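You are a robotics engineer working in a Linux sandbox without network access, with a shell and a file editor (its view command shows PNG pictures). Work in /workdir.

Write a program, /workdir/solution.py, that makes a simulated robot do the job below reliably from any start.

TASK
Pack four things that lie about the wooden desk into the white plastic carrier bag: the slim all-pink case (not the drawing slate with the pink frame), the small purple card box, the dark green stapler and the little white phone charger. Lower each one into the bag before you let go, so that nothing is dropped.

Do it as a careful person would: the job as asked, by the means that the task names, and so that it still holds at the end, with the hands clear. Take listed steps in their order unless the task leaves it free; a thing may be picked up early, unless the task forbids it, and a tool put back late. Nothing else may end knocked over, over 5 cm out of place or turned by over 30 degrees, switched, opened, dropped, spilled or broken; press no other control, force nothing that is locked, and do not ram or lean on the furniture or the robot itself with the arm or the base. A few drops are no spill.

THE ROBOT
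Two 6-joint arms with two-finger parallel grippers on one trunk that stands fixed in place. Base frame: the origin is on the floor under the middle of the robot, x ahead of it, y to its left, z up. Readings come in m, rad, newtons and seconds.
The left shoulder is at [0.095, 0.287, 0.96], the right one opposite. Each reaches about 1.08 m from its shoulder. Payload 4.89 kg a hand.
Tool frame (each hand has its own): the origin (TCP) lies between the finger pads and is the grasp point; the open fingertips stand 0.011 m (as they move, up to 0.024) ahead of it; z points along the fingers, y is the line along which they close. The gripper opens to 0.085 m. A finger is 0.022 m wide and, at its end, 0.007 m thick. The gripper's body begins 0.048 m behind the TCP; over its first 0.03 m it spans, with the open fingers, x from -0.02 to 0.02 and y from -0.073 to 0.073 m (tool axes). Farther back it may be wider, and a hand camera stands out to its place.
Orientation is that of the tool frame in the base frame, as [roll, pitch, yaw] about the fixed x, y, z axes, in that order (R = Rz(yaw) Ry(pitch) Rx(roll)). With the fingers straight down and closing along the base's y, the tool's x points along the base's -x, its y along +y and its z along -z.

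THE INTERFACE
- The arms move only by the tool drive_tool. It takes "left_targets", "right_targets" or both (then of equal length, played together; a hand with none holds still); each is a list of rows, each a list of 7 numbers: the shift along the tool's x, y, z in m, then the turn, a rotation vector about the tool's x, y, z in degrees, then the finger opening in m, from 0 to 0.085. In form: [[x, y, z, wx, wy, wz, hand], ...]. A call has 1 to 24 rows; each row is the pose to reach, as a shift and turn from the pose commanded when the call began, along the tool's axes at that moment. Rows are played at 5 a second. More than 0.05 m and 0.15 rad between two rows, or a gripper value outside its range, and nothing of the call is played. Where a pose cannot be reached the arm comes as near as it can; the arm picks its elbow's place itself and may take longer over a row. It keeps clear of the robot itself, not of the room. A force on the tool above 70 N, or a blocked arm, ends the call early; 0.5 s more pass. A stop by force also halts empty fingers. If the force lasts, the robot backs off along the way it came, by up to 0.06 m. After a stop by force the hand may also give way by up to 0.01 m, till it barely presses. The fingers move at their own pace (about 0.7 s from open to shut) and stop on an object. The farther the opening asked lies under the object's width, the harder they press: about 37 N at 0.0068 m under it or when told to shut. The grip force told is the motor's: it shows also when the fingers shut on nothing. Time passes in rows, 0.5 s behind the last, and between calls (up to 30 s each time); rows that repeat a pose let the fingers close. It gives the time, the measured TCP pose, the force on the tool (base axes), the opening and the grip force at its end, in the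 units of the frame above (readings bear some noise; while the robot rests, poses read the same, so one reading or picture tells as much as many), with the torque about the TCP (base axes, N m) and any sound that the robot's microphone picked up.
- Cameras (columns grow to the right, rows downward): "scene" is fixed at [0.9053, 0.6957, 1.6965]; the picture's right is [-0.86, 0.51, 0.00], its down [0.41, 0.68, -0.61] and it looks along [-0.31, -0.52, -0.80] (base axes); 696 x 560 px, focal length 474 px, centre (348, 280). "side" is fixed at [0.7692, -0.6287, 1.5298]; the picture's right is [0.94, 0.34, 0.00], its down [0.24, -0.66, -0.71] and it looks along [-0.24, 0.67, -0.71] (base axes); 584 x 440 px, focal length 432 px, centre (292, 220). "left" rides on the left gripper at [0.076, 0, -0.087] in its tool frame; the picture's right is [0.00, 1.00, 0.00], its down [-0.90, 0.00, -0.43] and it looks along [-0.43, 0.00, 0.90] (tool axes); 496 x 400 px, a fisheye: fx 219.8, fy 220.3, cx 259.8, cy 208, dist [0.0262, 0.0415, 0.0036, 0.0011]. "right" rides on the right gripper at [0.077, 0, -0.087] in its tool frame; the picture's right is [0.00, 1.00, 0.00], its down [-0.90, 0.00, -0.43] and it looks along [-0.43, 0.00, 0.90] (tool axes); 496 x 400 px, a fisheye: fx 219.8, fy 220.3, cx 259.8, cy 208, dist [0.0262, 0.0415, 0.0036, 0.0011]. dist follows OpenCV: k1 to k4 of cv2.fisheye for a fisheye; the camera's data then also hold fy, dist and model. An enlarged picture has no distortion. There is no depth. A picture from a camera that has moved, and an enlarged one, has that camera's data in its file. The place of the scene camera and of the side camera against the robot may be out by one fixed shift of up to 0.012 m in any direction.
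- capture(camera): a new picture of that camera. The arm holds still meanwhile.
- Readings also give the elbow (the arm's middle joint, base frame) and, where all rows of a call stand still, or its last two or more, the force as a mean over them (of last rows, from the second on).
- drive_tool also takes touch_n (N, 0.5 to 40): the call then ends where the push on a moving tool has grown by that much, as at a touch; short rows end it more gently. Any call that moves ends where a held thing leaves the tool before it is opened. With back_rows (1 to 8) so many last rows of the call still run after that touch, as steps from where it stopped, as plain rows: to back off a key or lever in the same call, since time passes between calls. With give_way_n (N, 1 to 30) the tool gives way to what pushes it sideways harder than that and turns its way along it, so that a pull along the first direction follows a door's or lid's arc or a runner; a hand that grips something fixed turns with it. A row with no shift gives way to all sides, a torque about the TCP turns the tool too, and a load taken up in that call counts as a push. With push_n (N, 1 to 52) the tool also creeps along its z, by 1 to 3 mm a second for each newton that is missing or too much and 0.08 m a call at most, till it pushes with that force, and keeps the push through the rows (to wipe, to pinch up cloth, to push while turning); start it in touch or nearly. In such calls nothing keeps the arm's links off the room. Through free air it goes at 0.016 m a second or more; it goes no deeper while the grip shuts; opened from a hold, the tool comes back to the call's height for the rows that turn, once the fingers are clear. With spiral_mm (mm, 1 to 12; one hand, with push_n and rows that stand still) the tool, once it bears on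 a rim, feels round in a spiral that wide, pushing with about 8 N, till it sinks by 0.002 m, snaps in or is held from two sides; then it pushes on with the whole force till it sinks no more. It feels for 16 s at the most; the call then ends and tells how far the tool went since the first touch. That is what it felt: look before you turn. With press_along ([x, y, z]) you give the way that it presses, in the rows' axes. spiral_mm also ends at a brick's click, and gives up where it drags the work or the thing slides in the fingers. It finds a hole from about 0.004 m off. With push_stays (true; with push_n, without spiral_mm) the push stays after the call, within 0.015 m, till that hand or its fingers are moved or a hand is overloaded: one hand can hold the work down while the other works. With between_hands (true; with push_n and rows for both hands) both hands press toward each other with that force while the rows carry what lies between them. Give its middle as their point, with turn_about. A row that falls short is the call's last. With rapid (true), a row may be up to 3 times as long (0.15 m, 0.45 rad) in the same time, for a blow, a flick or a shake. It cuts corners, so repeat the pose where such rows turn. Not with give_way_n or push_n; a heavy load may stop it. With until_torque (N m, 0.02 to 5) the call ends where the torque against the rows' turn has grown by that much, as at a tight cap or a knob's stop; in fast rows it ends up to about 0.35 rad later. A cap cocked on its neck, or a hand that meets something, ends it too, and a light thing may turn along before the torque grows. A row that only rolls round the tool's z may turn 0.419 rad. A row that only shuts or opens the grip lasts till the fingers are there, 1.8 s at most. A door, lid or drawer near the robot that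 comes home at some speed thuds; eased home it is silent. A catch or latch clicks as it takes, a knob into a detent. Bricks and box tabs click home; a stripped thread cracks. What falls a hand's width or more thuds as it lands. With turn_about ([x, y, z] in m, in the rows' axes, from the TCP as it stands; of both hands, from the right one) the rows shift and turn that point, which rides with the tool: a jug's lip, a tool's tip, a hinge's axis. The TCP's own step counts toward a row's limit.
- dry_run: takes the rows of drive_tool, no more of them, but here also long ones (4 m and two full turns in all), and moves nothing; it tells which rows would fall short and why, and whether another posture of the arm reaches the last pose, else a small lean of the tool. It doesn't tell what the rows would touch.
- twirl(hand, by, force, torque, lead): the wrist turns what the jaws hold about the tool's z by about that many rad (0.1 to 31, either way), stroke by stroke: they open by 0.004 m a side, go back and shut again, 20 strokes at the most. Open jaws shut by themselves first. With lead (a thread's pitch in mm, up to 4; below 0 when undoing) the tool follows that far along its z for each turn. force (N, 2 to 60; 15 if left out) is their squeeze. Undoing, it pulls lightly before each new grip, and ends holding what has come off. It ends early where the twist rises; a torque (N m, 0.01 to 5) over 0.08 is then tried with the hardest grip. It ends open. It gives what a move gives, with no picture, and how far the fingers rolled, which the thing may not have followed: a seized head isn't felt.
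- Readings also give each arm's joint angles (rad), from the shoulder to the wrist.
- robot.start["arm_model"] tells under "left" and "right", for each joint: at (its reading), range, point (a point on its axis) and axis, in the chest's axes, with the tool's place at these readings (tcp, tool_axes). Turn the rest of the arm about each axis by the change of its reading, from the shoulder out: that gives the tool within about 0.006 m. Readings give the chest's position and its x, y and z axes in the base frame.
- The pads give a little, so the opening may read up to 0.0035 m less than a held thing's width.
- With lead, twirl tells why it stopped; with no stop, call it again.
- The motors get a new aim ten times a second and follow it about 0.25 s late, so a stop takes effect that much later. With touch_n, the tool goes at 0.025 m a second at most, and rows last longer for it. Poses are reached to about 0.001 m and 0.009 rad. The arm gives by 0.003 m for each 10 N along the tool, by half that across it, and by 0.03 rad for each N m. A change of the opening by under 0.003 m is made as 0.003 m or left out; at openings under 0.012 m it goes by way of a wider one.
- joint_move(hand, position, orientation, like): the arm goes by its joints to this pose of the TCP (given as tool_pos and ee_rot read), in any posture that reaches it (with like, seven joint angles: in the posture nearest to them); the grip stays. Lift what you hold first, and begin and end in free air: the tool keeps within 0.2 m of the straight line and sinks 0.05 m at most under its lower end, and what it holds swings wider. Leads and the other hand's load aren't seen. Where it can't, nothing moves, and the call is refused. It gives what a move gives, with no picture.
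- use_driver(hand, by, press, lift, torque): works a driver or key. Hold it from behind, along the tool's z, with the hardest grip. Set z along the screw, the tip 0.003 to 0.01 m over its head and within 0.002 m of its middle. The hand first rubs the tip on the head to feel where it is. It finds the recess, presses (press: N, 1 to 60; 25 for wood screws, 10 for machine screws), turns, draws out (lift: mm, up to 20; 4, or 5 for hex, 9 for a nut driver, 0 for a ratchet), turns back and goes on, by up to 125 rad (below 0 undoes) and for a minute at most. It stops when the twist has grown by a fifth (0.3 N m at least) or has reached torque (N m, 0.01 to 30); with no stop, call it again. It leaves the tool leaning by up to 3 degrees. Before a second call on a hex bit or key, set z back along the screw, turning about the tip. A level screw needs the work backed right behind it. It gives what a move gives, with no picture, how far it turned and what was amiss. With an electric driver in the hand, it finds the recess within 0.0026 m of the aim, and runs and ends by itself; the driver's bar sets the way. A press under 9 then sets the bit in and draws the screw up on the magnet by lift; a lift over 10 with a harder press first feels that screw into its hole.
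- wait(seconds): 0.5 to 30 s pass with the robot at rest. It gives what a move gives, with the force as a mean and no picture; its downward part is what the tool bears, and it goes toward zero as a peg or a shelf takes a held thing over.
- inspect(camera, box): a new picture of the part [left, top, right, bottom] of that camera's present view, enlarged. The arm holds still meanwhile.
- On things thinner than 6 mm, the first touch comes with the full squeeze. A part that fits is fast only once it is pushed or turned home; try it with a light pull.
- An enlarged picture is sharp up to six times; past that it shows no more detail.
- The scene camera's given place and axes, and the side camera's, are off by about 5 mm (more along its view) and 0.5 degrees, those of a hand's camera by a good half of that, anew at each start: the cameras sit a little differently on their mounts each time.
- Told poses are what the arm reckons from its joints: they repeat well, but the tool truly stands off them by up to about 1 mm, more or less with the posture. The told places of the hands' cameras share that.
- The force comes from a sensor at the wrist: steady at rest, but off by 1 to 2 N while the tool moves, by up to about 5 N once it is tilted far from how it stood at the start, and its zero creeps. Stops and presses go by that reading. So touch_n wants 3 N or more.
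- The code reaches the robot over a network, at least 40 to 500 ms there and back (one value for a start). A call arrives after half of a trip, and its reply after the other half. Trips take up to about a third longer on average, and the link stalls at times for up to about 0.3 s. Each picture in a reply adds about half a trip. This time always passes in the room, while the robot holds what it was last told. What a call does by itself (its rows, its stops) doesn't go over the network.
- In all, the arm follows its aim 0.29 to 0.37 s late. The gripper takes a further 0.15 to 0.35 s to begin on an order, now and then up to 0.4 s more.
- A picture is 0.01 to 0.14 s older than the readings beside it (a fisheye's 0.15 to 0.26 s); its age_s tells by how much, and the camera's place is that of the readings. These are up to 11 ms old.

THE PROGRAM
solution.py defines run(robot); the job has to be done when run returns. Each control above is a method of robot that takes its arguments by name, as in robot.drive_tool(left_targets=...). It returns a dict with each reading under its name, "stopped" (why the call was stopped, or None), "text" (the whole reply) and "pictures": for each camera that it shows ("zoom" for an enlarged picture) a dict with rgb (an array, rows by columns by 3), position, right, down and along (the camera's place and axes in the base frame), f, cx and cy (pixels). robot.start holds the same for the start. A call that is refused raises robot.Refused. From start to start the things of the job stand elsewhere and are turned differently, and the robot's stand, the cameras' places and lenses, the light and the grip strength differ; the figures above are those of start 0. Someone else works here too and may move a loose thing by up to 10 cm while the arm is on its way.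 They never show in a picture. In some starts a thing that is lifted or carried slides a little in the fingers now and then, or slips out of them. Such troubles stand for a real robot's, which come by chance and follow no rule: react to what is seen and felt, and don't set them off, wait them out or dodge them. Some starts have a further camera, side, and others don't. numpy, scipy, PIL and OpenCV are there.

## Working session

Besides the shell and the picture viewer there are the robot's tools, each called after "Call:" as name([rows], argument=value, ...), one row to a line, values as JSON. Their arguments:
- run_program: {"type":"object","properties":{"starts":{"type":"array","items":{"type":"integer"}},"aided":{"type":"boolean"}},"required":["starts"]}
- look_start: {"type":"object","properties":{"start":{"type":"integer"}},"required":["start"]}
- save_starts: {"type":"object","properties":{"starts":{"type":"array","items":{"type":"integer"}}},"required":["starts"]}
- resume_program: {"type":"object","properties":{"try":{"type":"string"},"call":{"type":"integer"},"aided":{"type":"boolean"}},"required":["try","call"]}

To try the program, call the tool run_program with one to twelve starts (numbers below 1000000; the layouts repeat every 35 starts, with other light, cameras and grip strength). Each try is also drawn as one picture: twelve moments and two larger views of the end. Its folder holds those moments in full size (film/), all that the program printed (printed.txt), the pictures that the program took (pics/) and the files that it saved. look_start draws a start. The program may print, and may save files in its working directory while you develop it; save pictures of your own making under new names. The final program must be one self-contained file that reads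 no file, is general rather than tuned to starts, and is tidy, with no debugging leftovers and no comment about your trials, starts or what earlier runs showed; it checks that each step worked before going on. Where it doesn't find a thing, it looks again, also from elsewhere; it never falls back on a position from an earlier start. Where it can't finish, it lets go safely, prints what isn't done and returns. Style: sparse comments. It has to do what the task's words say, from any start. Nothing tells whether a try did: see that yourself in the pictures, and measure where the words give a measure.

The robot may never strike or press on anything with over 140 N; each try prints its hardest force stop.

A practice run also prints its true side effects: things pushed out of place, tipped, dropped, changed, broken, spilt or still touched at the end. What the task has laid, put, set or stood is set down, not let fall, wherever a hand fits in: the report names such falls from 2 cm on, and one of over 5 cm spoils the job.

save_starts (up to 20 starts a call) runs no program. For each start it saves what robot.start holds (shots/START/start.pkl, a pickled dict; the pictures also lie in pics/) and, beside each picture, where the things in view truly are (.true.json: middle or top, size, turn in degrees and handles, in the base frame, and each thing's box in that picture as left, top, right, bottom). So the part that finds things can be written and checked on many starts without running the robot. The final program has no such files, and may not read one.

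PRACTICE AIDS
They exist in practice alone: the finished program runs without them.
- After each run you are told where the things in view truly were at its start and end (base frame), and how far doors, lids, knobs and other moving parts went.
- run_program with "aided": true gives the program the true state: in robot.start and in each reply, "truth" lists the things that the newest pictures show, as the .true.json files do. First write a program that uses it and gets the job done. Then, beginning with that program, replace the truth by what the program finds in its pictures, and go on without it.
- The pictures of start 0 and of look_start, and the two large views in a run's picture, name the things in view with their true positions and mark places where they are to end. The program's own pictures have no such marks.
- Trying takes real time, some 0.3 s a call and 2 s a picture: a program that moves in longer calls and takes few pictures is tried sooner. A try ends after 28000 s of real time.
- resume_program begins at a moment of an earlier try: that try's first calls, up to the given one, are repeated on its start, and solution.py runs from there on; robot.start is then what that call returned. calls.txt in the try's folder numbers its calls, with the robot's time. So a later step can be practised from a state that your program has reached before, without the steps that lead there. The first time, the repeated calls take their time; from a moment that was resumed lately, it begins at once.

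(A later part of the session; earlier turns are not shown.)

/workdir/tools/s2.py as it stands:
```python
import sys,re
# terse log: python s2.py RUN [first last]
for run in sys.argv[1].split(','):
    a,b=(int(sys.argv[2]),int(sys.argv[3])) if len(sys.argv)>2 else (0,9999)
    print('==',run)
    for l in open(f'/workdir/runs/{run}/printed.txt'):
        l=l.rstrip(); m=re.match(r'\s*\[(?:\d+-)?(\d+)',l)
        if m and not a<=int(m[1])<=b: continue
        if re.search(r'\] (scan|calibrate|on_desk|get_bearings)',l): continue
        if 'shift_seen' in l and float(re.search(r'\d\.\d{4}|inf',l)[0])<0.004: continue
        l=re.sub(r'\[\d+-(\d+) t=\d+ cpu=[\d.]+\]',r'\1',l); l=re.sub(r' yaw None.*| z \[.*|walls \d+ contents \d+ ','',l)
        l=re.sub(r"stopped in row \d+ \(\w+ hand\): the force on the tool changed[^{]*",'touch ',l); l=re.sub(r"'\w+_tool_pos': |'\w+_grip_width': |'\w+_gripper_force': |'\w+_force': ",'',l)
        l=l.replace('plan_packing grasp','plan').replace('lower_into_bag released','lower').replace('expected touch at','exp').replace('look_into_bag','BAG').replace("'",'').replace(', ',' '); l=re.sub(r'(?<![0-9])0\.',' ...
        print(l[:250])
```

Call:
run_program(starts=[30,31,32,34,35,36], aided=true)

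```text
start 30: the program ran to its end; ended at 553 s after 311 calls; force stops 0; side effects: stapler on the floor; stapler was dropped, not set down; picture: runs/013_start30/film.png
truly, at the start (base frame, m): toy harmonica case middle [0.628, -0.18, 0.738], turned -90.0 degrees; white carrier bag middle [0.696, 0.032, 0.778]; card box middle [0.794, 0.519, 0.76], turned -60.0 degrees; stapler middle [0.68, 0.37, 0.762], turned -90.0 degrees; phone charger middle [0.773, -0.269, 0.736], turned -85.0 degrees; green stapler arm middle [0.68, 0.367, 0.783], turned to -0.0 degrees (shut 0.0, open 6.0)
truly, at the end (base frame, m): toy harmonica case middle [0.662, 0.002, 0.74], turned -1.0 degrees; white carrier bag middle [0.695, 0.034, 0.776]; card box middle [0.679, 0.071, 0.74], turned -17.0 degrees; stapler middle [0.226, 0.283, 0.015], turned 115.0 degrees; phone charger middle [0.651, -0.005, 0.761], turned -106.0 degrees; laptop lid middle [0.761, 0.45, 0.747], turned to -0.0 degrees (shut 0.0, open 125.0); computer mouse middle [0.785, 0.365, 0.769], turned 70.0 degrees; laptop middle [0.765, 0.45, 0.733], turned -87.0 degrees; drawing slate middle [0.715, -0.195, 0.733], turned -82.0 degrees; upper mini drawer middle [0.894, -0.265, 0.812], slid to 0.0 (shut 0.0, open 0.105); grey writing pad middle [0.7, -0.141, 0.726], turned -90.0 degrees; mini drawer chest middle [0.9, -0.265, 0.792], turned -90.0 degrees; lower mini drawer middle [0.894, -0.265, 0.749], slid to 0.0 (shut 0.0, open 0.105); hair claw middle [0.77, -0.705, 0.777], turned -140.0 degrees
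truly, parts that move: green stapler arm turns from 0 (shut) to 6 (open) degrees: -0 at the start, -0 to -0 on the way, -0 at the end; laptop lid turns from 0 (shut) to 125 (open) degrees: -0 at the start, -0 to -0 on the way, -0 at the end; upper mini drawer slides from 0 (shut) to 105 (open) mm: 0 at the start, 0 to 0 on the way, 0 at the end; lower mini drawer slides from 0 (shut) to 105 (open) mm: 0 at the start, 0 to 0 on the way, 0 at the end; torch button slides from 0 (shut) to 2 (open) mm: -0 at the start, -0 to -0 on the way, -0 at the end; keyboard tray slides from 0 (shut) to 240 (open) mm: 0 at the start, 0 to 0 on the way, 0 at the end; top desk drawer slides from 0 (shut) to 292 (open) mm: 0 at the start, 0 to 0 on the way, 0 at the end
115.0 tilt 93 z [-0.001, 0.03] 
[203-213 t=414 cpu=0.9] scan right eye [0.679, -0.121, 1.11] yaw 0.00 {'wide': True}
[213-213 t=414 cpu=0.0] on_desk stapler: [] TRUE [0.226, 0.283, 0.015] yaw 115.0 tilt 93 z [-0.001, 0.03] 
[214-224 t=429 cpu=0.9] scan left eye [0.748, 0.419, 1.118] yaw 0.00 {'wide': True}
[224-224 t=429 cpu=0.0] on_desk stapler: [] TRUE [0.226, 0.283, 0.015] yaw 115.0 tilt 93 z [-0.001, 0.03] 
[224-234 t=442 cpu=0.8] scan left eye [0.658, 0.2, 1.118] yaw -0.00 {'wide': True}
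[234-234 t=442 cpu=0.0] on_desk stapler: [] TRUE [0.226, 0.283, 0.015] yaw 115.0 tilt 93 z [-0.001, 0.03] 
[235-245 t=457 cpu=0.8] scan right eye [0.739, -0.301, 1.11] yaw 0.00 {'wide': True}
[245-245 t=457 cpu=0.0] on_desk stapler: [] TRUE [0.226, 0.283, 0.015] yaw 115.0 tilt 93 z [-0.001, 0.03] 
[246-256 t=473 cpu=0.8] scan left eye [0.698, 0.62, 1.117] yaw -0.00 {'wide': True}
[256-256 t=473 cpu=0.0] on_desk stapler: [] TRUE [0.226, 0.283, 0.015] yaw 115.0 tilt 93 z [-0.001, 0.03] 
[256-256 t=473 cpu=0.0] on_desk stapler: [] TRUE [0.226, 0.283, 0.015] yaw 115.0 tilt 93 z [-0.001, 0.03] 
[256-256 t=473 cpu=0.0] on_desk stapler: [] TRUE [0.226, 0.283, 0.015] yaw 115.0 tilt 93 z [-0.001, 0.03] 
[256-256 t=473 cpu=0.0] on_desk stapler: [] TRUE [0.226, 0.283, 0.015] yaw 115.0 tilt 93 z [-0.001, 0.03] 
[256-256 t=473 cpu=0.0] on_desk stapler: [] TRUE [0.226, 0.283, 0.015] yaw 115.0 tilt 93 z [-0.001, 0.03] 
[256-256 t=473 cpu=0.0] on_desk stapler: [] TRUE [0.226, 0.283, 0.015] yaw 115.0 tilt 93 z [-0.001, 0.03] 
[257-267 t=489 cpu=0.8] scan right eye [0.679, -0.119, 1.11] yaw -0.01 {'wide': True}
[267-267 t=489 cpu=0.0] on_desk stapler: [] TRUE [0.226, 0.283, 0.015] yaw 115.0 tilt 93 z [-0.001, 0.03] 
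[268-278 t=504 cpu=0.9] scan left eye [0.747, 0.42, 1.118] yaw -0.00 {'wide': True}
[278-278 t=504 cpu=0.0] on_desk stapler: [] TRUE [0.226, 0.283, 0.015] yaw 115.0 tilt 93 z [-0.001, 0.03] 
[278-288 t=517 cpu=0.7] scan left eye [0.658, 0.199, 1.118] yaw 0.01 {'wide': True}
[288-288 t=517 cpu=0.0] on_desk stapler: [] TRUE [0.226, 0.283, 0.015] yaw 115.0 tilt 93 z [-0.001, 0.03] 
[289-299 t=533 cpu=0.9] scan right eye [0.739, -0.301, 1.11] yaw 0.00 {'wide': True}
[299-299 t=533 cpu=0.0] on_desk stapler: [] TRUE [0.226, 0.283, 0.015] yaw 115.0 tilt 93 z [-0.001, 0.03] 
[300-310 t=548 cpu=0.9] scan left eye [0.697, 0.62, 1.117] yaw 0.00 {'wide': True}
[310-310 t=548 cpu=0.0] on_desk stapler: [] TRUE [0.226, 0.283, 0.015] yaw 115.0 tilt 93 z [-0.001, 0.03] 
Not packed: stapler

start 31: the program ran to its end; ended at 388 s after 227 calls; force stops 0; side effects: none; picture: runs/013_start31/film.png
truly, at the start (base frame, m): toy harmonica case middle [0.678, -0.18, 0.738], turned -90.0 degrees; white carrier bag middle [0.746, 0.032, 0.778]; card box middle [0.875, 0.537, 0.76], turned -163.0 degrees; stapler middle [0.762, 0.513, 0.762], turned 77.0 degrees; phone charger middle [0.823, -0.269, 0.736], turned -85.0 degrees
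truly, at the end (base frame, m): toy harmonica case middle [0.703, -0.003, 0.74], turned 8.0 degrees; white carrier bag middle [0.744, 0.03, 0.774]; card box middle [0.722, 0.077, 0.74], turned 163.0 degrees; stapler middle [0.713, 0.053, 0.762], turned -28.0 degrees; phone charger middle [0.71, -0.001, 0.761], turned -89.0 degrees; laptop lid middle [0.811, 0.45, 0.747], turned to -0.0 degrees (shut 0.0, open 125.0); computer mouse middle [0.835, 0.365, 0.769], turned 70.0 degrees; laptop middle [0.815, 0.45, 0.733], turned -87.0 degrees; drawing slate middle [0.765, -0.195, 0.733], turned -82.0 degrees; grey writing pad middle [0.75, -0.141, 0.726], turned -90.0 degrees; upper mini drawer middle [0.944, -0.265, 0.812], slid to 0.0 (shut 0.0, open 0.105)
truly, parts that move: green stapler arm turns from 0 (shut) to 6 (open) degrees: -0 at the start, -0 to -0 on the way, -0 at the end; laptop lid turns from 0 (shut) to 125 (open) degrees: -0 at the start, -0 to -0 on the way, -0 at the end; upper mini drawer slides from 0 (shut) to 105 (open) mm: 0 at the start, 0 to 0 on the way, 0 at the end; lower mini drawer slides from 0 (shut) to 105 (open) mm: 0 at the start, 0 to 0 on the way, 0 at the end; torch button slides from 0 (shut) to 2 (open) mm: -0 at the start, -0 to -0 on the way, -0 at the end; top desk drawer slides from 0 (shut) to 292 (open) mm: 0 at the start, 0 to 0 on the way, 0 at the end; keyboard tray slides from 0 (shut) to 240 (open) mm: 0 at the start, 0 to 0 on the way, 0 at the end
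62] yaw 77.0 tilt 0 z [0.75, 0.774] 
  FAULT slip stapler 1 [0. 0. 0.]
[168-175 t=300 cpu=0.0] pick True width 0.0269 at [0.7609, 0.513, 0.8088] TRUE [0.761, 0.513, 0.782] yaw 77.0 tilt 1 z [0.769, 0.795] 
  FAULT dropped at [0.761 0.513 0.837]
[175-178 t=304 cpu=0.0] lower_into_bag released False expected touch at [0.712, 0.0525, 0.7936] TRUE [0.763, 0.523, 0.762] yaw 77.0 tilt 0 z [0.75, 0.774] 
[178-179 t=305 cpu=0.0] empty_hand [0.0, 0.0416]
[180-190 t=317 cpu=0.9] scan left eye [0.69, 0.022, 1.113] yaw -0.01 {}
[180-190 t=317 cpu=0.9] look_into_bag mouth [0.692, 0.023] top 0.907 walls 1726 contents 1101 seen ['pink case', 'card box'] TRUE [0.744, 0.03, 0.774] yaw None tilt None z 0.908 [[0.888, 0.013, 0.743], [0.794, 0.153, 0.763], [0.589, 0.103, 0.805], [0.675, -0.097, 0.766]]
[190-190 t=317 cpu=0.1] on_desk charger: [] TRUE [0.711, -0.002, 0.761] yaw -89.0 tilt 0 z [0.749, 0.772] 
[190-200 t=328 cpu=0.9] scan left eye [0.759, 0.51, 1.113] yaw 0.00 {}
[200-200 t=328 cpu=0.0] on_desk stapler: ['stapler [0.7614, 0.5224, 0.7475] yaw 77 size [0.114, 0.03, 0.04] misfit 0.51'] TRUE [0.763, 0.523, 0.762] yaw 77.0 tilt 0 z [0.75, 0.774] 
[200-200 t=328 cpu=3.0] plan_packing grasp yaw 1.35 tilt 0.0 open 0.046 tips [-0.0075, 0.0, 0.018] cost 0.9 | spot [0.716, 0.062, 0.755] yaw -0.45 roll 0.35 cost 22.0 risk 6.6 clr {'wall': [18, 11, 40, 40, 42, 10], 'cont': [999, 17, 100, 90, 103, 18]}
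[203-203 t=337 cpu=0.0] shift_seen 0.0000 of [0.7614, 0.5224, 0.7475] TRUE [0.763, 0.523, 0.762] yaw 77.0 tilt 0 z [0.75, 0.774] 
[200-207 t=347 cpu=0.0] pick True width 0.0269 at [0.7599, 0.5155, 0.8091] TRUE [0.762, 0.523, 0.782] yaw 77.0 tilt 0 z [0.77, 0.794] 
[210-210 t=355 cpu=0.0] shift_seen 0.0000 of [0.6822, -0.0078, 0.9666] TRUE [0.682, -0.013, 0.981] yaw -26.0 tilt 20 z [0.965, 0.998] 
[210-210 t=355 cpu=0.2] shift_seen BAG 0.0000
[207-216 t=375 cpu=0.3] lower_into_bag released True expected touch at [0.7029, 0.0522, 0.7941] TRUE [0.713, 0.053, 0.762] yaw -28.0 tilt 0 z [0.75, 0.774] 
[216-226 t=383 cpu=0.9] scan left eye [0.69, 0.02, 1.112] yaw 0.00 {}
[216-226 t=383 cpu=1.0] look_into_bag mouth [0.692, 0.025] top 0.907 walls 1775 contents 1163 seen ['card box', 'stapler', 'pink case'] TRUE [0.744, 0.03, 0.774] yaw None tilt None z 0.909 [[0.888, 0.013, 0.743], [0.794, 0.153, 0.763], [0.589, 0.104, 0.804], [0.675, -0.096, 0.766]]
[226-226 t=383 cpu=0.1] on_desk charger: [] TRUE [0.71, -0.001, 0.761] yaw -89.0 tilt 0 z [0.749, 0.772] 
All four things are in the bag.

start 32: the program ran to its end; ended at 1034 s after 537 calls; force stops 0; side effects: card box was dropped, not set down; stapler was dropped, not set down; picture: runs/013_start32/film.png
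truly, at the start (base frame, m): toy harmonica case middle [0.628, -0.18, 0.738], turned -90.0 degrees; white carrier bag middle [0.696, 0.032, 0.778]; card box middle [0.698, 0.573, 0.76], turned 136.0 degrees; stapler middle [0.68, 0.37, 0.762], turned -90.0 degrees; phone charger middle [0.773, -0.269, 0.736], turned -85.0 degrees; green stapler arm middle [0.68, 0.367, 0.783], turned to -0.0 degrees (shut 0.0, open 6.0)
truly, at the end (base frame, m): toy harmonica case middle [0.657, -0.026, 0.74], turned -2.0 degrees; white carrier bag middle [0.693, 0.003, 0.775]; card box middle [0.67, 0.228, 0.735], turned 179.0 degrees; stapler middle [0.658, 0.038, 0.742], turned -162.0 degrees; phone charger middle [0.654, -0.023, 0.761], turned -97.0 degrees; laptop lid middle [0.761, 0.45, 0.747], turned to -0.0 degrees (shut 0.0, open 125.0); computer mouse middle [0.785, 0.365, 0.769], turned 70.0 degrees; laptop middle [0.765, 0.45, 0.733], turned -87.0 degrees; drawing slate middle [0.713, -0.22, 0.733], turned -82.0 degrees; grey writing pad middle [0.698, -0.173, 0.726], turned -91.0 degrees; upper mini drawer middle [0.894, -0.265, 0.812], slid to 0.0 (shut 0.0, open 0.105); mini drawer chest middle [0.9, -0.265, 0.792], turned -90.0 degrees; hair claw middle [0.77, -0.705, 0.777], turned -140.0 degrees
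truly, parts that move: green stapler arm turns from 0 (shut) to 6 (open) degrees: -0 at the start, -0 to -0 on the way, -0 at the end; laptop lid turns from 0 (shut) to 125 (open) degrees: -0 at the start, -0 to -0 on the way, -0 at the end; upper mini drawer slides from 0 (shut) to 105 (open) mm: 0 at the start, 0 to 0 on the way, 0 at the end; lower mini drawer slides from 0 (shut) to 105 (open) mm: 0 at the start, 0 to 0 on the way, 0 at the end; torch button slides from 0 (shut) to 2 (open) mm: -0 at the start, -0 to -0 on the way, -0 at the end; top desk drawer slides from 0 (shut) to 292 (open) mm: 0 at the start, 0 to 0 on the way, 0 at the end
nt': [0, 999, 72, 62, 74, 0]}
[500-500 t=954 cpu=0.0] shift_seen 0.0000 of [0.6711, 0.229, 0.7232] TRUE [0.67, 0.228, 0.735] yaw 179.0 tilt 0 z [0.725, 0.745] 
  [501] STOP stopped in row 15 (left hand): the force on the tool changed by as muc {'left_tool_pos': [0.6484, 0.2282, 0.7584], 'left_force': [0.2, -1.5, 1.6], 'left_grip_width': 0.076, 'left_gripper_force': 0.1}
[497-501 t=958 cpu=0.0] pick False width 0.076 at [0.6484, 0.2282, 0.7584] TRUE [0.67, 0.228, 0.735] yaw 179.0 tilt 0 z [0.725, 0.745] 
[503-513 t=970 cpu=1.0] scan left eye [0.67, 0.229, 1.114] yaw 0.00 {}
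[513-513 t=970 cpu=0.1] on_desk card box: ['card box [0.6715, 0.23, 0.7254] yaw -0 size [0.09, 0.06, 0.02] misfit 0.77'] TRUE [0.67, 0.228, 0.735] yaw 179.0 tilt 0 z [0.725, 0.745] 
[513-513 t=970 cpu=13.7] plan_packing grasp yaw 0.00 tilt 0.0 open 0.076 tips [0.015, 0.0, 0.003] cost 20.8 | spot [0.64, -0.033, 0.738] yaw 0.60 roll -0.35 cost 466.5 risk 410.2 clr {'wall': [0, 0, 26, 26, 26, 0], 'cont': [0, 0, 78, 69, 80, 0]}
[516-516 t=989 cpu=0.0] shift_seen 0.0000 of [0.6715, 0.23, 0.7254] TRUE [0.67, 0.228, 0.735] yaw 179.0 tilt 0 z [0.725, 0.745] 
  [518] STOP stopped in row 3 (left hand): the force on the tool changed by as much {'left_tool_pos': [0.6869, 0.2295, 0.7584], 'left_force': [-0.1, -1.2, 2.3], 'left_grip_width': 0.076, 'left_gripper_force': 0.1}
[513-518 t=994 cpu=0.0] pick False width 0.076 at [0.6869, 0.2295, 0.7584] TRUE [0.67, 0.228, 0.735] yaw 179.0 tilt 0 z [0.725, 0.745] 
[520-530 t=1006 cpu=1.0] scan left eye [0.671, 0.23, 1.115] yaw 0.00 {}
[530-530 t=1006 cpu=0.1] on_desk card box: ['card box [0.6713, 0.229, 0.7255] yaw 180 size [0.09, 0.06, 0.02] misfit 0.83'] TRUE [0.67, 0.228, 0.735] yaw 179.0 tilt 0 z [0.725, 0.745] 
[530-530 t=1006 cpu=12.0] plan_packing grasp yaw 0.00 tilt 0.0 open 0.076 tips [-0.0225, 0.0, 0.003] cost 23.3 | spot [0.615, -0.039, 0.736] yaw -0.60 roll -0.28 cost 464.7 risk 405.1 clr {'wall': [0, 0, 37, 31, 11, 0], 'cont': [0, 999, 72, 62, 74, 0]}
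[533-533 t=1023 cpu=0.0] shift_seen 0.0000 of [0.6713, 0.229, 0.7255] TRUE [0.67, 0.228, 0.735] yaw 179.0 tilt 0 z [0.725, 0.745] 
  [534] STOP stopped in row 15 (left hand): the force on the tool changed by as muc {'left_tool_pos': [0.6486, 0.2292, 0.7641], 'left_force': [-0.4, -0.3, 2.1], 'left_grip_width': 0.076, 'left_gripper_force': 0.6}
[530-534 t=1027 cpu=0.0] pick False width 0.076 at [0.6486, 0.2292, 0.7641] TRUE [0.67, 0.228, 0.735] yaw 179.0 tilt 0 z [0.725, 0.745] 
Not packed: card box

start 34: the program ran to its end; ended at 573 s after 431 calls; force stops 0; side effects: pink case on the floor; pink case was dropped, not set down; card box was dropped, not set down; desk charger was dropped, not set down; picture: runs/013_start34/film.png
truly, at the start (base frame, m): toy harmonica case middle [0.578, -0.13, 0.738], turned -90.0 degrees; white carrier bag middle [0.646, 0.082, 0.778]; card box middle [0.687, 0.628, 0.76], turned -45.0 degrees; stapler middle [0.63, 0.375, 0.762], turned -85.0 degrees; phone charger middle [0.723, -0.219, 0.736], turned -85.0 degrees
truly, at the end (base frame, m): toy harmonica case middle [0.45, -0.303, 0.01], turned 110.0 degrees; white carrier bag middle [0.646, 0.097, 0.776]; card box middle [0.645, 0.149, 0.74], turned 0.0 degrees; stapler middle [0.593, 0.075, 0.763], turned -29.0 degrees; phone charger middle [0.603, 0.059, 0.741], turned -146.0 degrees; laptop lid middle [0.711, 0.5, 0.747], turned to -0.0 degrees (shut 0.0, open 125.0); computer mouse middle [0.735, 0.415, 0.769], turned 70.0 degrees; laptop middle [0.715, 0.5, 0.733], turned -87.0 degrees; eraser middle [0.81, -0.205, 0.805], turned -75.0 degrees; upper mini drawer middle [0.844, -0.215, 0.812], slid to 0.0 (shut 0.0, open 0.105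); drawing slate middle [0.665, -0.145, 0.733], turned -82.0 degrees; mini drawer chest middle [0.85, -0.215, 0.792], turned -90.0 degrees; eraser middle [0.81, -0.225, 0.742], turned -75.0 degrees; grey writing pad middle [0.65, -0.091, 0.726], turned -90.0 degrees; lower mini drawer middle [0.844, -0.215, 0.749], slid to 0.0 (shut 0.0, open 0.105); hair claw middle [0.72, -0.655, 0.777], turned -140.0 degrees
truly, parts that move: green stapler arm turns from 0 (shut) to 6 (open) degrees: -0 at the start, -0 to -0 on the way, -0 at the end; laptop lid turns from 0 (shut) to 125 (open) degrees: -0 at the start, -0 to -0 on the way, -0 at the end; upper mini drawer slides from 0 (shut) to 105 (open) mm: 0 at the start, 0 to 0 on the way, 0 at the end; lower mini drawer slides from 0 (shut) to 105 (open) mm: 0 at the start, 0 to 0 on the way, 0 at the end; torch button slides from 0 (shut) to 2 (open) mm: -0 at the start, -0 to -0 on the way, -0 at the end; top desk drawer slides from 0 (shut) to 292 (open) mm: 0 at the start, 0 to 0 on the way, 0 at the end
tilt 0 z [0.77, 0.795] 
[361-361 t=492 cpu=0.0] shift_seen 0.0000 of [0.5966, 0.0677, 0.9792] TRUE [0.598, 0.067, 0.991] yaw -8.0 tilt 1 z [0.978, 1.003] 
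[361-361 t=492 cpu=0.2] shift_seen BAG 0.0000
  [363] STOP stopped in row 24 (left hand): the force on the tool changed by as muc {'left_tool_pos': [0.5973, 0.0683, 0.7932], 'left_force': [-0.2, 0.3, 2.1], 'left_grip_width': 0.0269, 'left_gripper_force': 23.9}
[358-366 t=510 cpu=0.3] lower_into_bag released True expected touch at [0.5966, 0.0677, 0.7737] TRUE [0.593, 0.067, 0.763] yaw -10.0 tilt 2 z [0.75, 0.777] 
[366-376 t=517 cpu=0.9] scan left eye [0.596, 0.076, 1.12] yaw 0.00 {}
[366-376 t=517 cpu=0.9] look_into_bag mouth [0.593, 0.069] top 0.932 walls 1562 contents 1272 seen ['stapler', 'card box'] TRUE [0.645, 0.081, 0.776] yaw None tilt None z 0.922 [[0.787, 0.067, 0.742], [0.684, 0.212, 0.781], [0.494, 0.142, 0.829], [0.632, -0.057, 0.8]]
[376-376 t=517 cpu=0.1] on_desk charger: [] TRUE [0.602, 0.041, 0.741] yaw -124.0 tilt 1 z [0.729, 0.752] 
[376-376 t=517 cpu=0.0] on_desk pink case: [] TRUE [0.45, -0.303, 0.01] yaw 110.0 tilt 0 z [0.0, 0.02] 
[376-376 t=517 cpu=0.0] on_desk pink case: [] TRUE [0.45, -0.303, 0.01] yaw 110.0 tilt 0 z [0.0, 0.02] 
[376-376 t=517 cpu=0.0] on_desk pink case: [] TRUE [0.45, -0.303, 0.01] yaw 110.0 tilt 0 z [0.0, 0.02] 
[376-376 t=517 cpu=0.0] on_desk pink case: [] TRUE [0.45, -0.303, 0.01] yaw 110.0 tilt 0 z [0.0, 0.02] 
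[376-376 t=517 cpu=0.0] on_desk pink case: [] TRUE [0.45, -0.303, 0.01] yaw 110.0 tilt 0 z [0.0, 0.02] 
[377-387 t=529 cpu=0.8] scan right eye [0.678, -0.12, 1.119] yaw -0.00 {'wide': True}
[387-387 t=529 cpu=0.0] on_desk pink case: [] TRUE [0.45, -0.303, 0.01] yaw 110.0 tilt 0 z [0.0, 0.02] 
[388-398 t=540 cpu=0.7] scan left eye [0.75, 0.422, 1.12] yaw 0.00 {'wide': True}
[398-398 t=540 cpu=0.0] on_desk pink case: [] TRUE [0.45, -0.303, 0.01] yaw 110.0 tilt 0 z [0.0, 0.02] 
[398-408 t=548 cpu=0.8] scan left eye [0.66, 0.203, 1.12] yaw -0.01 {'wide': True}
[408-408 t=548 cpu=0.0] on_desk pink case: [] TRUE [0.45, -0.303, 0.01] yaw 110.0 tilt 0 z [0.0, 0.02] 
[409-419 t=560 cpu=0.9] scan right eye [0.737, -0.3, 1.119] yaw -0.00 {'wide': True}
[419-419 t=560 cpu=0.0] on_desk pink case: [] TRUE [0.45, -0.303, 0.01] yaw 110.0 tilt 0 z [0.0, 0.02] 
[420-430 t=570 cpu=0.9] scan left eye [0.7, 0.623, 1.12] yaw -0.01 {'wide': True}
[430-430 t=570 cpu=0.0] on_desk pink case: [] TRUE [0.45, -0.303, 0.01] yaw 110.0 tilt 0 z [0.0, 0.02] 
Not packed: pink case

start 35: the program ran to its end; ended at 563 s after 368 calls; force stops 0; side effects: desk charger was dropped, not set down; picture: runs/013_start35/film.png
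truly, at the start (base frame, m): toy harmonica case middle [0.578, -0.18, 0.738], turned -90.0 degrees; white carrier bag middle [0.646, 0.032, 0.778]; card box middle [0.765, 0.543, 0.76], turned -18.0 degrees; stapler middle [0.626, 0.407, 0.762], turned 106.0 degrees; phone charger middle [0.723, -0.269, 0.736], turned -85.0 degrees
truly, at the end (base frame, m): toy harmonica case middle [0.606, -0.002, 0.74], turned 7.0 degrees; white carrier bag middle [0.644, 0.033, 0.775]; card box middle [0.621, 0.073, 0.74], turned -17.0 degrees; stapler middle [0.617, 0.059, 0.762], turned 174.0 degrees; phone charger middle [0.678, -0.225, 0.75], turned -81.0 degrees; laptop lid middle [0.711, 0.45, 0.747], turned to -0.0 degrees (shut 0.0, open 125.0); computer mouse middle [0.735, 0.365, 0.769], turned 70.0 degrees; laptop middle [0.715, 0.45, 0.733], turned -87.0 degrees; eraser middle [0.81, -0.255, 0.805], turned -75.0 degrees; upper mini drawer middle [0.844, -0.265, 0.812], slid to 0.0 (shut 0.0, open 0.105); drawing slate middle [0.665, -0.195, 0.733], turned -82.0 degrees; eraser middle [0.81, -0.275, 0.742], turned -75.0 degrees; mini drawer chest middle [0.85, -0.265, 0.792], turned -90.0 degrees; grey writing pad middle [0.65, -0.141, 0.726], turned -90.0 degrees; lower mini drawer middle [0.844, -0.265, 0.749], slid to 0.0 (shut 0.0, open 0.105); hair claw middle [0.72, -0.705, 0.777], turned -140.0 degrees
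truly, parts that move: green stapler arm turns from 0 (shut) to 6 (open) degrees: -0 at the start, -0 to -0 on the way, -0 at the end; laptop lid turns from 0 (shut) to 125 (open) degrees: -0 at the start, -0 to -0 on the way, -0 at the end; upper mini drawer slides from 0 (shut) to 105 (open) mm: 0 at the start, 0 to 0 on the way, 0 at the end; lower mini drawer slides from 0 (shut) to 105 (open) mm: 0 at the start, 0 to 0 on the way, 0 at the end; torch button slides from 0 (shut) to 2 (open) mm: -0 at the start, -0 to -0 on the way, -0 at the end; top desk drawer slides from 0 (shut) to 292 (open) mm: 0 at the start, 0 to 0 on the way, 0 at the end; keyboard tray slides from 0 (shut) to 240 (open) mm: 0 at the start, 0 to 0 on the way, 0 at the end
: [] TRUE [0.678, -0.225, 0.75] yaw -81.0 tilt 0 z [0.739, 0.761] 
[273-273 t=439 cpu=0.1] on_desk charger: [] TRUE [0.678, -0.225, 0.75] yaw -81.0 tilt 0 z [0.739, 0.761] 
[273-273 t=439 cpu=0.1] on_desk charger: [] TRUE [0.678, -0.225, 0.75] yaw -81.0 tilt 0 z [0.739, 0.761] 
[273-273 t=439 cpu=0.1] on_desk charger: [] TRUE [0.678, -0.225, 0.75] yaw -81.0 tilt 0 z [0.739, 0.761] 
[273-273 t=439 cpu=0.1] on_desk charger: [] TRUE [0.678, -0.225, 0.75] yaw -81.0 tilt 0 z [0.739, 0.761] 
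[274-284 t=455 cpu=0.8] scan right eye [0.681, -0.121, 1.112] yaw 0.01 {'wide': True}
[284-284 t=455 cpu=0.1] on_desk charger: ['charger [0.7821, -0.1585, 0.7543] yaw 63 size [0.034, 0.022, 0.04] misfit 4.24'] TRUE [0.678, -0.225, 0.75] yaw -81.0 tilt 0 z [0.739, 0.761] 
[284-294 t=466 cpu=1.0] scan right eye [0.783, -0.159, 1.112] yaw -0.80 {}
[294-294 t=466 cpu=0.1] on_desk charger: [] TRUE [0.678, -0.225, 0.75] yaw -81.0 tilt 0 z [0.739, 0.761] 
[295-305 t=480 cpu=0.8] scan left eye [0.746, 0.419, 1.116] yaw 0.01 {'wide': True}
[305-305 t=480 cpu=0.1] on_desk charger: [] TRUE [0.678, -0.225, 0.75] yaw -81.0 tilt 0 z [0.739, 0.761] 
[305-315 t=492 cpu=0.8] scan left eye [0.655, 0.199, 1.115] yaw -0.00 {'wide': True}
[315-315 t=492 cpu=0.1] on_desk charger: ['charger [0.6331, 0.147, 0.7299] yaw 18 size [0.04, 0.022, 0.034] misfit 3.39', 'charger [0.8016, -0.1274, 0.7478] yaw 122 size [0.04, 0.022, 0.034] misfit 3.98'] TRUE [0.678, -0.225, 0.75] yaw -81.0 tilt 0 z [0.739, 0.761] 
[315-325 t=503 cpu=0.9] scan left eye [0.628, 0.146, 1.115] yaw 0.00 {}
[325-325 t=503 cpu=0.1] on_desk charger: ['charger [0.7773, 0.0573, 0.7288] yaw 90 size [0.04, 0.034, 0.022] misfit 3.96'] TRUE [0.678, -0.225, 0.75] yaw -81.0 tilt 0 z [0.739, 0.761] 
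[325-335 t=516 cpu=0.8] scan left eye [0.78, 0.053, 1.116] yaw 1.57 {}
[335-335 t=516 cpu=0.1] on_desk charger: [] TRUE [0.678, -0.225, 0.75] yaw -81.0 tilt 0 z [0.739, 0.761] 
[336-346 t=532 cpu=0.9] scan right eye [0.801, -0.129, 1.112] yaw -1.57 {}
[346-346 t=532 cpu=0.1] on_desk charger: [] TRUE [0.678, -0.225, 0.75] yaw -81.0 tilt 0 z [0.739, 0.761] 
[346-356 t=544 cpu=0.8] scan right eye [0.74, -0.3, 1.112] yaw 0.01 {'wide': True}
[356-356 t=544 cpu=0.1] on_desk charger: [] TRUE [0.678, -0.225, 0.75] yaw -81.0 tilt 0 z [0.739, 0.761] 
[357-367 t=559 cpu=0.9] scan left eye [0.695, 0.618, 1.115] yaw 0.00 {'wide': True}
[367-367 t=559 cpu=0.1] on_desk charger: [] TRUE [0.678, -0.225, 0.75] yaw -81.0 tilt 0 z [0.739, 0.761] 
Not packed: charger

start 36: the program ran to its end; ended at 406 s after 238 calls; force stops 0; side effects: none; picture: runs/013_start36/film.png
truly, at the start (base frame, m): toy harmonica case middle [0.678, -0.18, 0.738], turned -90.0 degrees; white carrier bag middle [0.746, 0.032, 0.778]; card box middle [0.844, 0.485, 0.76], turned 5.0 degrees; stapler middle [0.73, 0.37, 0.762], turned -90.0 degrees; phone charger middle [0.766, -0.281, 0.736], turned 98.0 degrees; green stapler arm middle [0.73, 0.367, 0.783], turned to -0.0 degrees (shut 0.0, open 6.0); drawing slate middle [0.765, -0.195, 0.733], turned -82.0 degrees; grey writing pad middle [0.75, -0.141, 0.726], turned -90.0 degrees
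truly, at the end (base frame, m): toy harmonica case middle [0.708, 0.004, 0.74], turned 2.0 degrees; white carrier bag middle [0.753, 0.043, 0.759]; card box middle [0.733, 0.068, 0.74], turned -14.0 degrees; stapler middle [0.73, 0.075, 0.778], turned 37.0 degrees; phone charger middle [0.677, 0.011, 0.761], turned 68.0 degrees; laptop lid middle [0.811, 0.45, 0.747], turned to -0.0 degrees (shut 0.0, open 125.0); computer mouse middle [0.835, 0.365, 0.769], turned 70.0 degrees; laptop middle [0.815, 0.45, 0.733], turned -87.0 degrees; drawing slate middle [0.765, -0.195, 0.733], turned -82.0 degrees; eraser middle [0.91, -0.255, 0.805], turned -75.0 degrees; grey writing pad middle [0.75, -0.141, 0.726], turned -90.0 degrees; upper mini drawer middle [0.944, -0.265, 0.812], slid to 0.0 (shut 0.0, open 0.105)
truly, parts that move: green stapler arm turns from 0 (shut) to 6 (open) degrees: -0 at the start, -0 to -0 on the way, -0 at the end; laptop lid turns from 0 (shut) to 125 (open) degrees: -0 at the start, -0 to -0 on the way, -0 at the end; upper mini drawer slides from 0 (shut) to 105 (open) mm: 0 at the start, 0 to 0 on the way, 0 at the end; lower mini drawer slides from 0 (shut) to 105 (open) mm: 0 at the start, 0 to 0 on the way, 0 at the end; torch button slides from 0 (shut) to 2 (open) mm: -0 at the start, -0 to -0 on the way, -0 at the end; top desk drawer slides from 0 (shut) to 292 (open) mm: 0 at the start, 0 to 0 on the way, 0 at the end; keyboard tray slides from 0 (shut) to 240 (open) mm: 0 at the start, 0 to 0 on the way, 0 at the end
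0.0] lower_into_bag released False expected touch at [0.7159, 0.0587, 0.7947] TRUE [0.756, 0.214, 0.756] yaw -12.0 tilt 176 z [0.74, 0.772] 
[179-180 t=316 cpu=0.0] empty_hand [0.0, 0.041]
[180-190 t=324 cpu=0.8] scan left eye [0.698, 0.031, 1.114] yaw 0.01 {}
[180-190 t=324 cpu=0.9] look_into_bag mouth [0.722, 0.047] top 0.843 walls 2129 contents 1083 seen ['card box', 'pink case'] TRUE [0.754, 0.042, 0.76] yaw None tilt None z 0.849 [[0.887, 0.021, 0.743], [0.792, 0.181, 0.745], [0.63, 0.121, 0.752], [0.708, -0.099, 0.783]]
[190-190 t=324 cpu=0.1] on_desk charger: [] TRUE [0.676, 0.006, 0.761] yaw 71.0 tilt 0 z [0.75, 0.772] 
[190-200 t=333 cpu=0.7] scan left eye [0.719, 0.133, 1.114] yaw -0.00 {}
[200-200 t=333 cpu=0.0] on_desk stapler: ['stapler [0.7552, 0.2149, 0.7264] yaw 168 size [0.114, 0.03, 0.04] misfit 0.65'] TRUE [0.756, 0.214, 0.756] yaw -12.0 tilt 176 z [0.74, 0.772] 
[200-210 t=343 cpu=0.8] scan left eye [0.756, 0.219, 1.114] yaw 0.00 {}
[210-210 t=343 cpu=0.0] on_desk stapler: ['stapler [0.7551, 0.215, 0.7256] yaw 167 size [0.114, 0.03, 0.04] misfit 0.64'] TRUE [0.756, 0.214, 0.756] yaw -12.0 tilt 176 z [0.74, 0.772] 
[210-210 t=343 cpu=11.2] plan_packing grasp yaw -0.22 tilt -0.4 open 0.046 tips [-0.0075, 0.0, 0.0218] cost 3.1 | spot [0.735, 0.067, 0.754] yaw 0.60 roll -0.35 cost 75.0 risk 40.8 clr {'wall': [5, 28, 86, 77, 60, 3], 'cont': [0, 26, 91, 100, 84, 6]}
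[213-213 t=359 cpu=0.0] shift_seen 0.0000 of [0.7551, 0.215, 0.7256] TRUE [0.756, 0.214, 0.756] yaw -12.0 tilt 176 z [0.74, 0.772] 
[210-217 t=369 cpu=0.1] pick True width 0.0295 at [0.7404, 0.2187, 0.7888] TRUE [0.756, 0.215, 0.776] yaw -13.0 tilt 176 z [0.759, 0.792] 
[220-220 t=374 cpu=0.0] shift_seen 0.0000 of [0.7047, 0.1124, 0.9034] TRUE [0.699, 0.121, 0.932] yaw 36.0 tilt 160 z [0.912, 0.952] 
[220-220 t=374 cpu=0.3] shift_seen BAG 0.0000
[217-226 t=390 cpu=0.4] lower_into_bag released True expected touch at [0.7142, 0.0709, 0.7949] TRUE [0.73, 0.074, 0.778] yaw 37.0 tilt 176 z [0.761, 0.794] 
[227-237 t=402 cpu=0.9] scan left eye [0.72, 0.05, 1.114] yaw 0.80 {}
[227-237 t=402 cpu=0.9] look_into_bag mouth [0.725, 0.028] top 0.845 walls 2010 contents 1112 seen ['stapler', 'card box', 'pink case'] TRUE [0.753, 0.043, 0.759] yaw None tilt None z 0.849 [[0.885, 0.021, 0.743], [0.793, 0.181, 0.745], [0.629, 0.122, 0.751], [0.705, -0.1, 0.782]]
[237-237 t=402 cpu=0.1] on_desk charger: [] TRUE [0.677, 0.011, 0.761] yaw 68.0 tilt 0 z [0.749, 0.772] 
All four things are in the bag.
```

```bash
cd /workdir && grep -h FAULT runs/013_start3[0-6]/printed.txt | cut -c1-80; python tools/s2.py 013_start32 | cut -c1-210 | head -60
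```

```text
  FAULT slip stapler 11 [0. 0. 0.]
  FAULT dropped at [0.673 0.307 1.016]
  FAULT slide card box None [0.0071 0.     0.0062]
  FAULT slip stapler 1 [0. 0. 0.]
  FAULT dropped at [0.761 0.513 0.837]
  FAULT slip card box 16 [0. 0. 0.]
  FAULT dropped at [0.681 0.338 0.996]
  FAULT slip stapler 7 [0. 0. 0.]
  FAULT dropped at [0.68  0.373 0.999]
  FAULT slip card box 7 [0. 0. 0.]
  FAULT dropped at [0.686 0.627 0.995]
  FAULT slip pink case 11 [0. 0. 0.]
  FAULT dropped at [ 0.579 -0.074  1.005]
  FAULT slip charger 9 [0. 0. 0.]
  FAULT dropped at [ 0.711 -0.22   1.005]
  FAULT slip stapler 2 [0. 0. 0.]
  FAULT dropped at [0.628 0.377 0.873]
  FAULT slide card box None [0.0075 0.     0.0078]
  FAULT slide pink case None [0.0039 0.     0.0031]
  FAULT slip charger 11 [0. 0. 0.]
  FAULT dropped at [ 0.688 -0.218  0.997]
  FAULT slide stapler None [-0.0072  0.      0.0058]
  FAULT slide pink case None [0.0063 0.     0.0065]
  FAULT slip stapler 17 [0. 0. 0.]
  FAULT dropped at [0.719 0.128 1.017]
== 013_start32
48 BAG mouth [.651 .029] top .916 seen [] TRUE [.696 .032 .778]
58 plan yaw -.77 tilt .0 open .076 tips [.0 .0 .003] cost .2 | spot [.682 .075 .738] yaw -.30 roll .35 cost 8.4 risk 4.4 clr {wall: [19 28 38 17 14 12] cont: [52 999 43 42 116 36]}
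  FAULT slip card box 16 [. . .]
65 pick True width .0601 at [.6982 .5738 .7935] TRUE [.699 .573 .78] yaw 136.0 tilt 0
  FAULT dropped at [.681 .338 .996]
69 lower False exp [.6796 .0674 .7581] TRUE [.667 .253 .75] yaw -179.0 tilt 34
70 empty_hand [.0 .0853]
80 BAG mouth [.652 .027] top .916 seen [] TRUE [.696 .031 .778]
100 plan yaw .02 tilt .1 open .076 tips [-.0225 .0 .0038] cost 7.5 | spot [.682 .073 .738] yaw -.15 roll .35 cost 17.0 risk 6.0 clr {wall: [18 29 36 22 13 12] cont: [65 999 44 40 124 28]}
  [105] STOP touch {[.6463 .2539 .7652] [.2 -.1 1.2] .0763 .3}
105 pick False width .0763 at [.6463 .2539 .7652] TRUE [.667 .253 .75] yaw -179.0 tilt 34
117 plan yaw .00 tilt .0 open .076 tips [.0 .0 .003] cost 7.8 | spot [.682 .073 .738] yaw -.30 roll .35 cost 16.0 risk 4.3 clr {wall: [19 29 35 17 15 13] cont: [52 999 43 42 117 36]}
  [122] STOP touch {[.6674 .2541 .7647] [-.3 -.6 1.3] .0763 .5}
125 pick False width .076 at [.6693 .2553 .7797] TRUE [.668 .249 .749] yaw -180.0 tilt 31
137 plan yaw .00 tilt .0 open .070 tips [.0 .0 .003] cost 8.6 | spot [.682 .073 .738] yaw -.30 roll .35 cost 16.8 risk 4.3 clr {wall: [19 29 35 17 15 13] cont: [52 999 43 42 117 36]}
  [142] STOP touch {[.6691 .2503 .7667] [-.2 -.1 1.3] .0698 .1}
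142 pick False width .0698 at [.6691 .2503 .7667] TRUE [.668 .249 .749] yaw -180.0 tilt 31
154 plan yaw .00 tilt .0 open .076 tips [.0 .0 .003] cost 15.0 | spot [.682 .073 .738] yaw -.30 roll .35 cost 23.2 risk 4.3 clr {wall: [19 29 35 17 15 13] cont: [52 999 43 42 117 36]}
  [159] STOP touch {[.6691 .2514 .7644] [.0 -.1 .7] .076 .2}
159 pick False width .076 at [.6691 .2514 .7644] TRUE [.668 .249 .749] yaw -180.0 tilt 31
171 plan yaw .00 tilt .0 open .076 tips [.0225 .0 .003] cost 15.7 | spot [.679 .073 .738] yaw -.45 roll .35 cost 27.6 risk 7.5 clr {wall: [11 23 29 10 19 11] cont: [32 999 37 49 103 46]}
  [176] STOP touch {[.6922 .2508 .7647] [.2 .0 1.2] .076 .1}
179 pick False width .0763 at [.6942 .2527 .78] TRUE [.67 .245 .748] yaw 179.0 tilt 28
191 plan yaw .00 tilt .0 open .070 tips [.0225 .0 .003] cost 7.4 | spot [.679 .073 .738] yaw -.45 roll .35 cost 19.3 risk 7.5 clr {wall: [11 23 29 10 19 11] cont: [32 999 37 49 103 46]}
  [196] STOP touch {[.6924 .2455 .7663] [.3 -.1 .9] .0706 .3}
196 pick False width .0706 at [.6924 .2455 .7663] TRUE [.67 .245 .748] yaw 179.0 tilt 28
208 plan yaw -.02 tilt .0 open .070 tips [.0225 .0 .003] cost 14.4 | spot [.679 .073 .738] yaw -.45 roll .35 cost 26.3 risk 7.5 clr {wall: [11 23 29 10 19 11] cont: [32 999 37 49 103 46]}
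  [213] STOP touch {[.6936 .2457 .766] [-.1 -.5 2.0] .0706 .1}
213 pick False width .0706 at [.6936 .2457 .766] TRUE [.67 .245 .748] yaw 179.0 tilt 28
226 plan yaw -1.57 tilt .1 open .055 tips [-.03 .0 .0045] cost 6.7 | spot [.661 -.001 .73] yaw .00 roll -.14 cost 13.3 risk 5.2 clr {wall: [17 13 36 31 18 14] cont: [82 999 52 43 136 35]}
233 pick True width .036 at [.6282 -.1597 .7742] TRUE [.627 -.187 .758] yaw -89.0 tilt 1
236 shift_seen BAG .0082
236 lower False exp [.6341 .0033 .7574] TRUE [.662 .034 .987] yaw .0 tilt 8
  [242] STOP touch {[.6281 -.16 .7549] [1.1 -.3 1.2] .036 44.2}
244 empty_hand [.0706 .0457]
255 BAG mouth [.653 .016] top .913 seen [] TRUE [.696 .024 .778]
265 plan yaw -1.57 tilt .1 open .055 tips [-.03 .0 .0045] cost 8.0 | spot [.662 -.012 .731] yaw .00 roll -.21 cost 15.3 risk 5.7 clr {wall: [14 10 29 30 15 14]}
272 pick True width .0364 at [.6271 -.1604 .7726] TRUE [.627 -.188 .757] yaw -89.0 tilt 0
  [278] STOP touch {[.6352 -.0062 .7578] [-1.4 .4 1.7] .0364 44.8}
281 lower True exp [.6354 -.0063 .7583] TRUE [.662 -.012 .74] yaw -3.0 tilt 0
291 BAG mouth [.647 .02] top .920 seen [pink case] TRUE [.695 .024 .776]
301 plan yaw .07 tilt -.2 open .044 tips [.0 .0 .0053] cost 4.8 | spot [.65 -.008 .755] yaw -.15 roll -.14 cost 16.4 risk 3.2 clr {wall: [18 12 30 59 14 24]}
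308 pick True width .0338 at [.7592 -.2697 .7742] TRUE [.773 -.269 .756] yaw -86.0 tilt 0
317 lower True exp [.6462 -.003 .7829] TRUE [.659 -.009 .761] yaw -97.0 tilt 0
327 BAG mouth [.65 .021] top .926 seen [pink case] TRUE [.695 .024 .776]
338 plan yaw -1.57 tilt .0 open .046 tips [.0 .0 .018] cost .3 | spot [.66 .058 .73] yaw .30 roll .21 cost 17.6 risk 12.8 clr {wall: [10 8 29 21 33 8] cont: [999 4 43 26 80 9]}
  FAULT slip stapler 7 [. . .]
345 pick True width .0266 at [.6803 .3731 .8071] TRUE [.68 .372 .782] yaw -90.0 tilt 0
  FAULT dropped at [.68  .373 .999]
348 lower False exp [.663 .0492 .7713] TRUE [.68 .373 .762] yaw -93.0 tilt 0
349 empty_hand [.0 .041]
359 BAG mouth [.647 .02] top .919 seen [pink case] TRUE [.695 .024 .776]
369 plan yaw 1.52 tilt -.1 open .046 tips [.0075 .0 .0188] cost 1.2 | spot [.658 .056 .73] yaw .30 roll .21 cost 15.3 risk 11.6 clr {wall: [8 9 37 24 24 10] cont: [999 8 46 27 73 13]}
376 pick True width .0266 at [.6807 .3797 .811] TRUE [.681 .373 .782] yaw -93.0 tilt 0
  [383] STOP touch {[.6668 .0501 .7721] [-.7 -.1 1.7] .0266 44.7}
386 lower True exp [.6665 .0497 .7717] TRUE [.658 .054 .742] yaw -162.0 tilt 0
396 BAG mouth [.642 .013] top .916 seen [stapler pink case] TRUE [.694 .021 .776]
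406 plan yaw .00 tilt .0 open .076 tips [.0075 .0 .003] cost .7 | spot [.645 -.039 .738] yaw .60 roll -.35 cost 481.3 risk 451.1 clr {wall: [0 0 37 33 31 0] cont: [0 5 79 70 73 0]}
416 BAG mouth [.642 .013] top .916 seen [stapler pink case] TRUE [.694 .021 .776]
```

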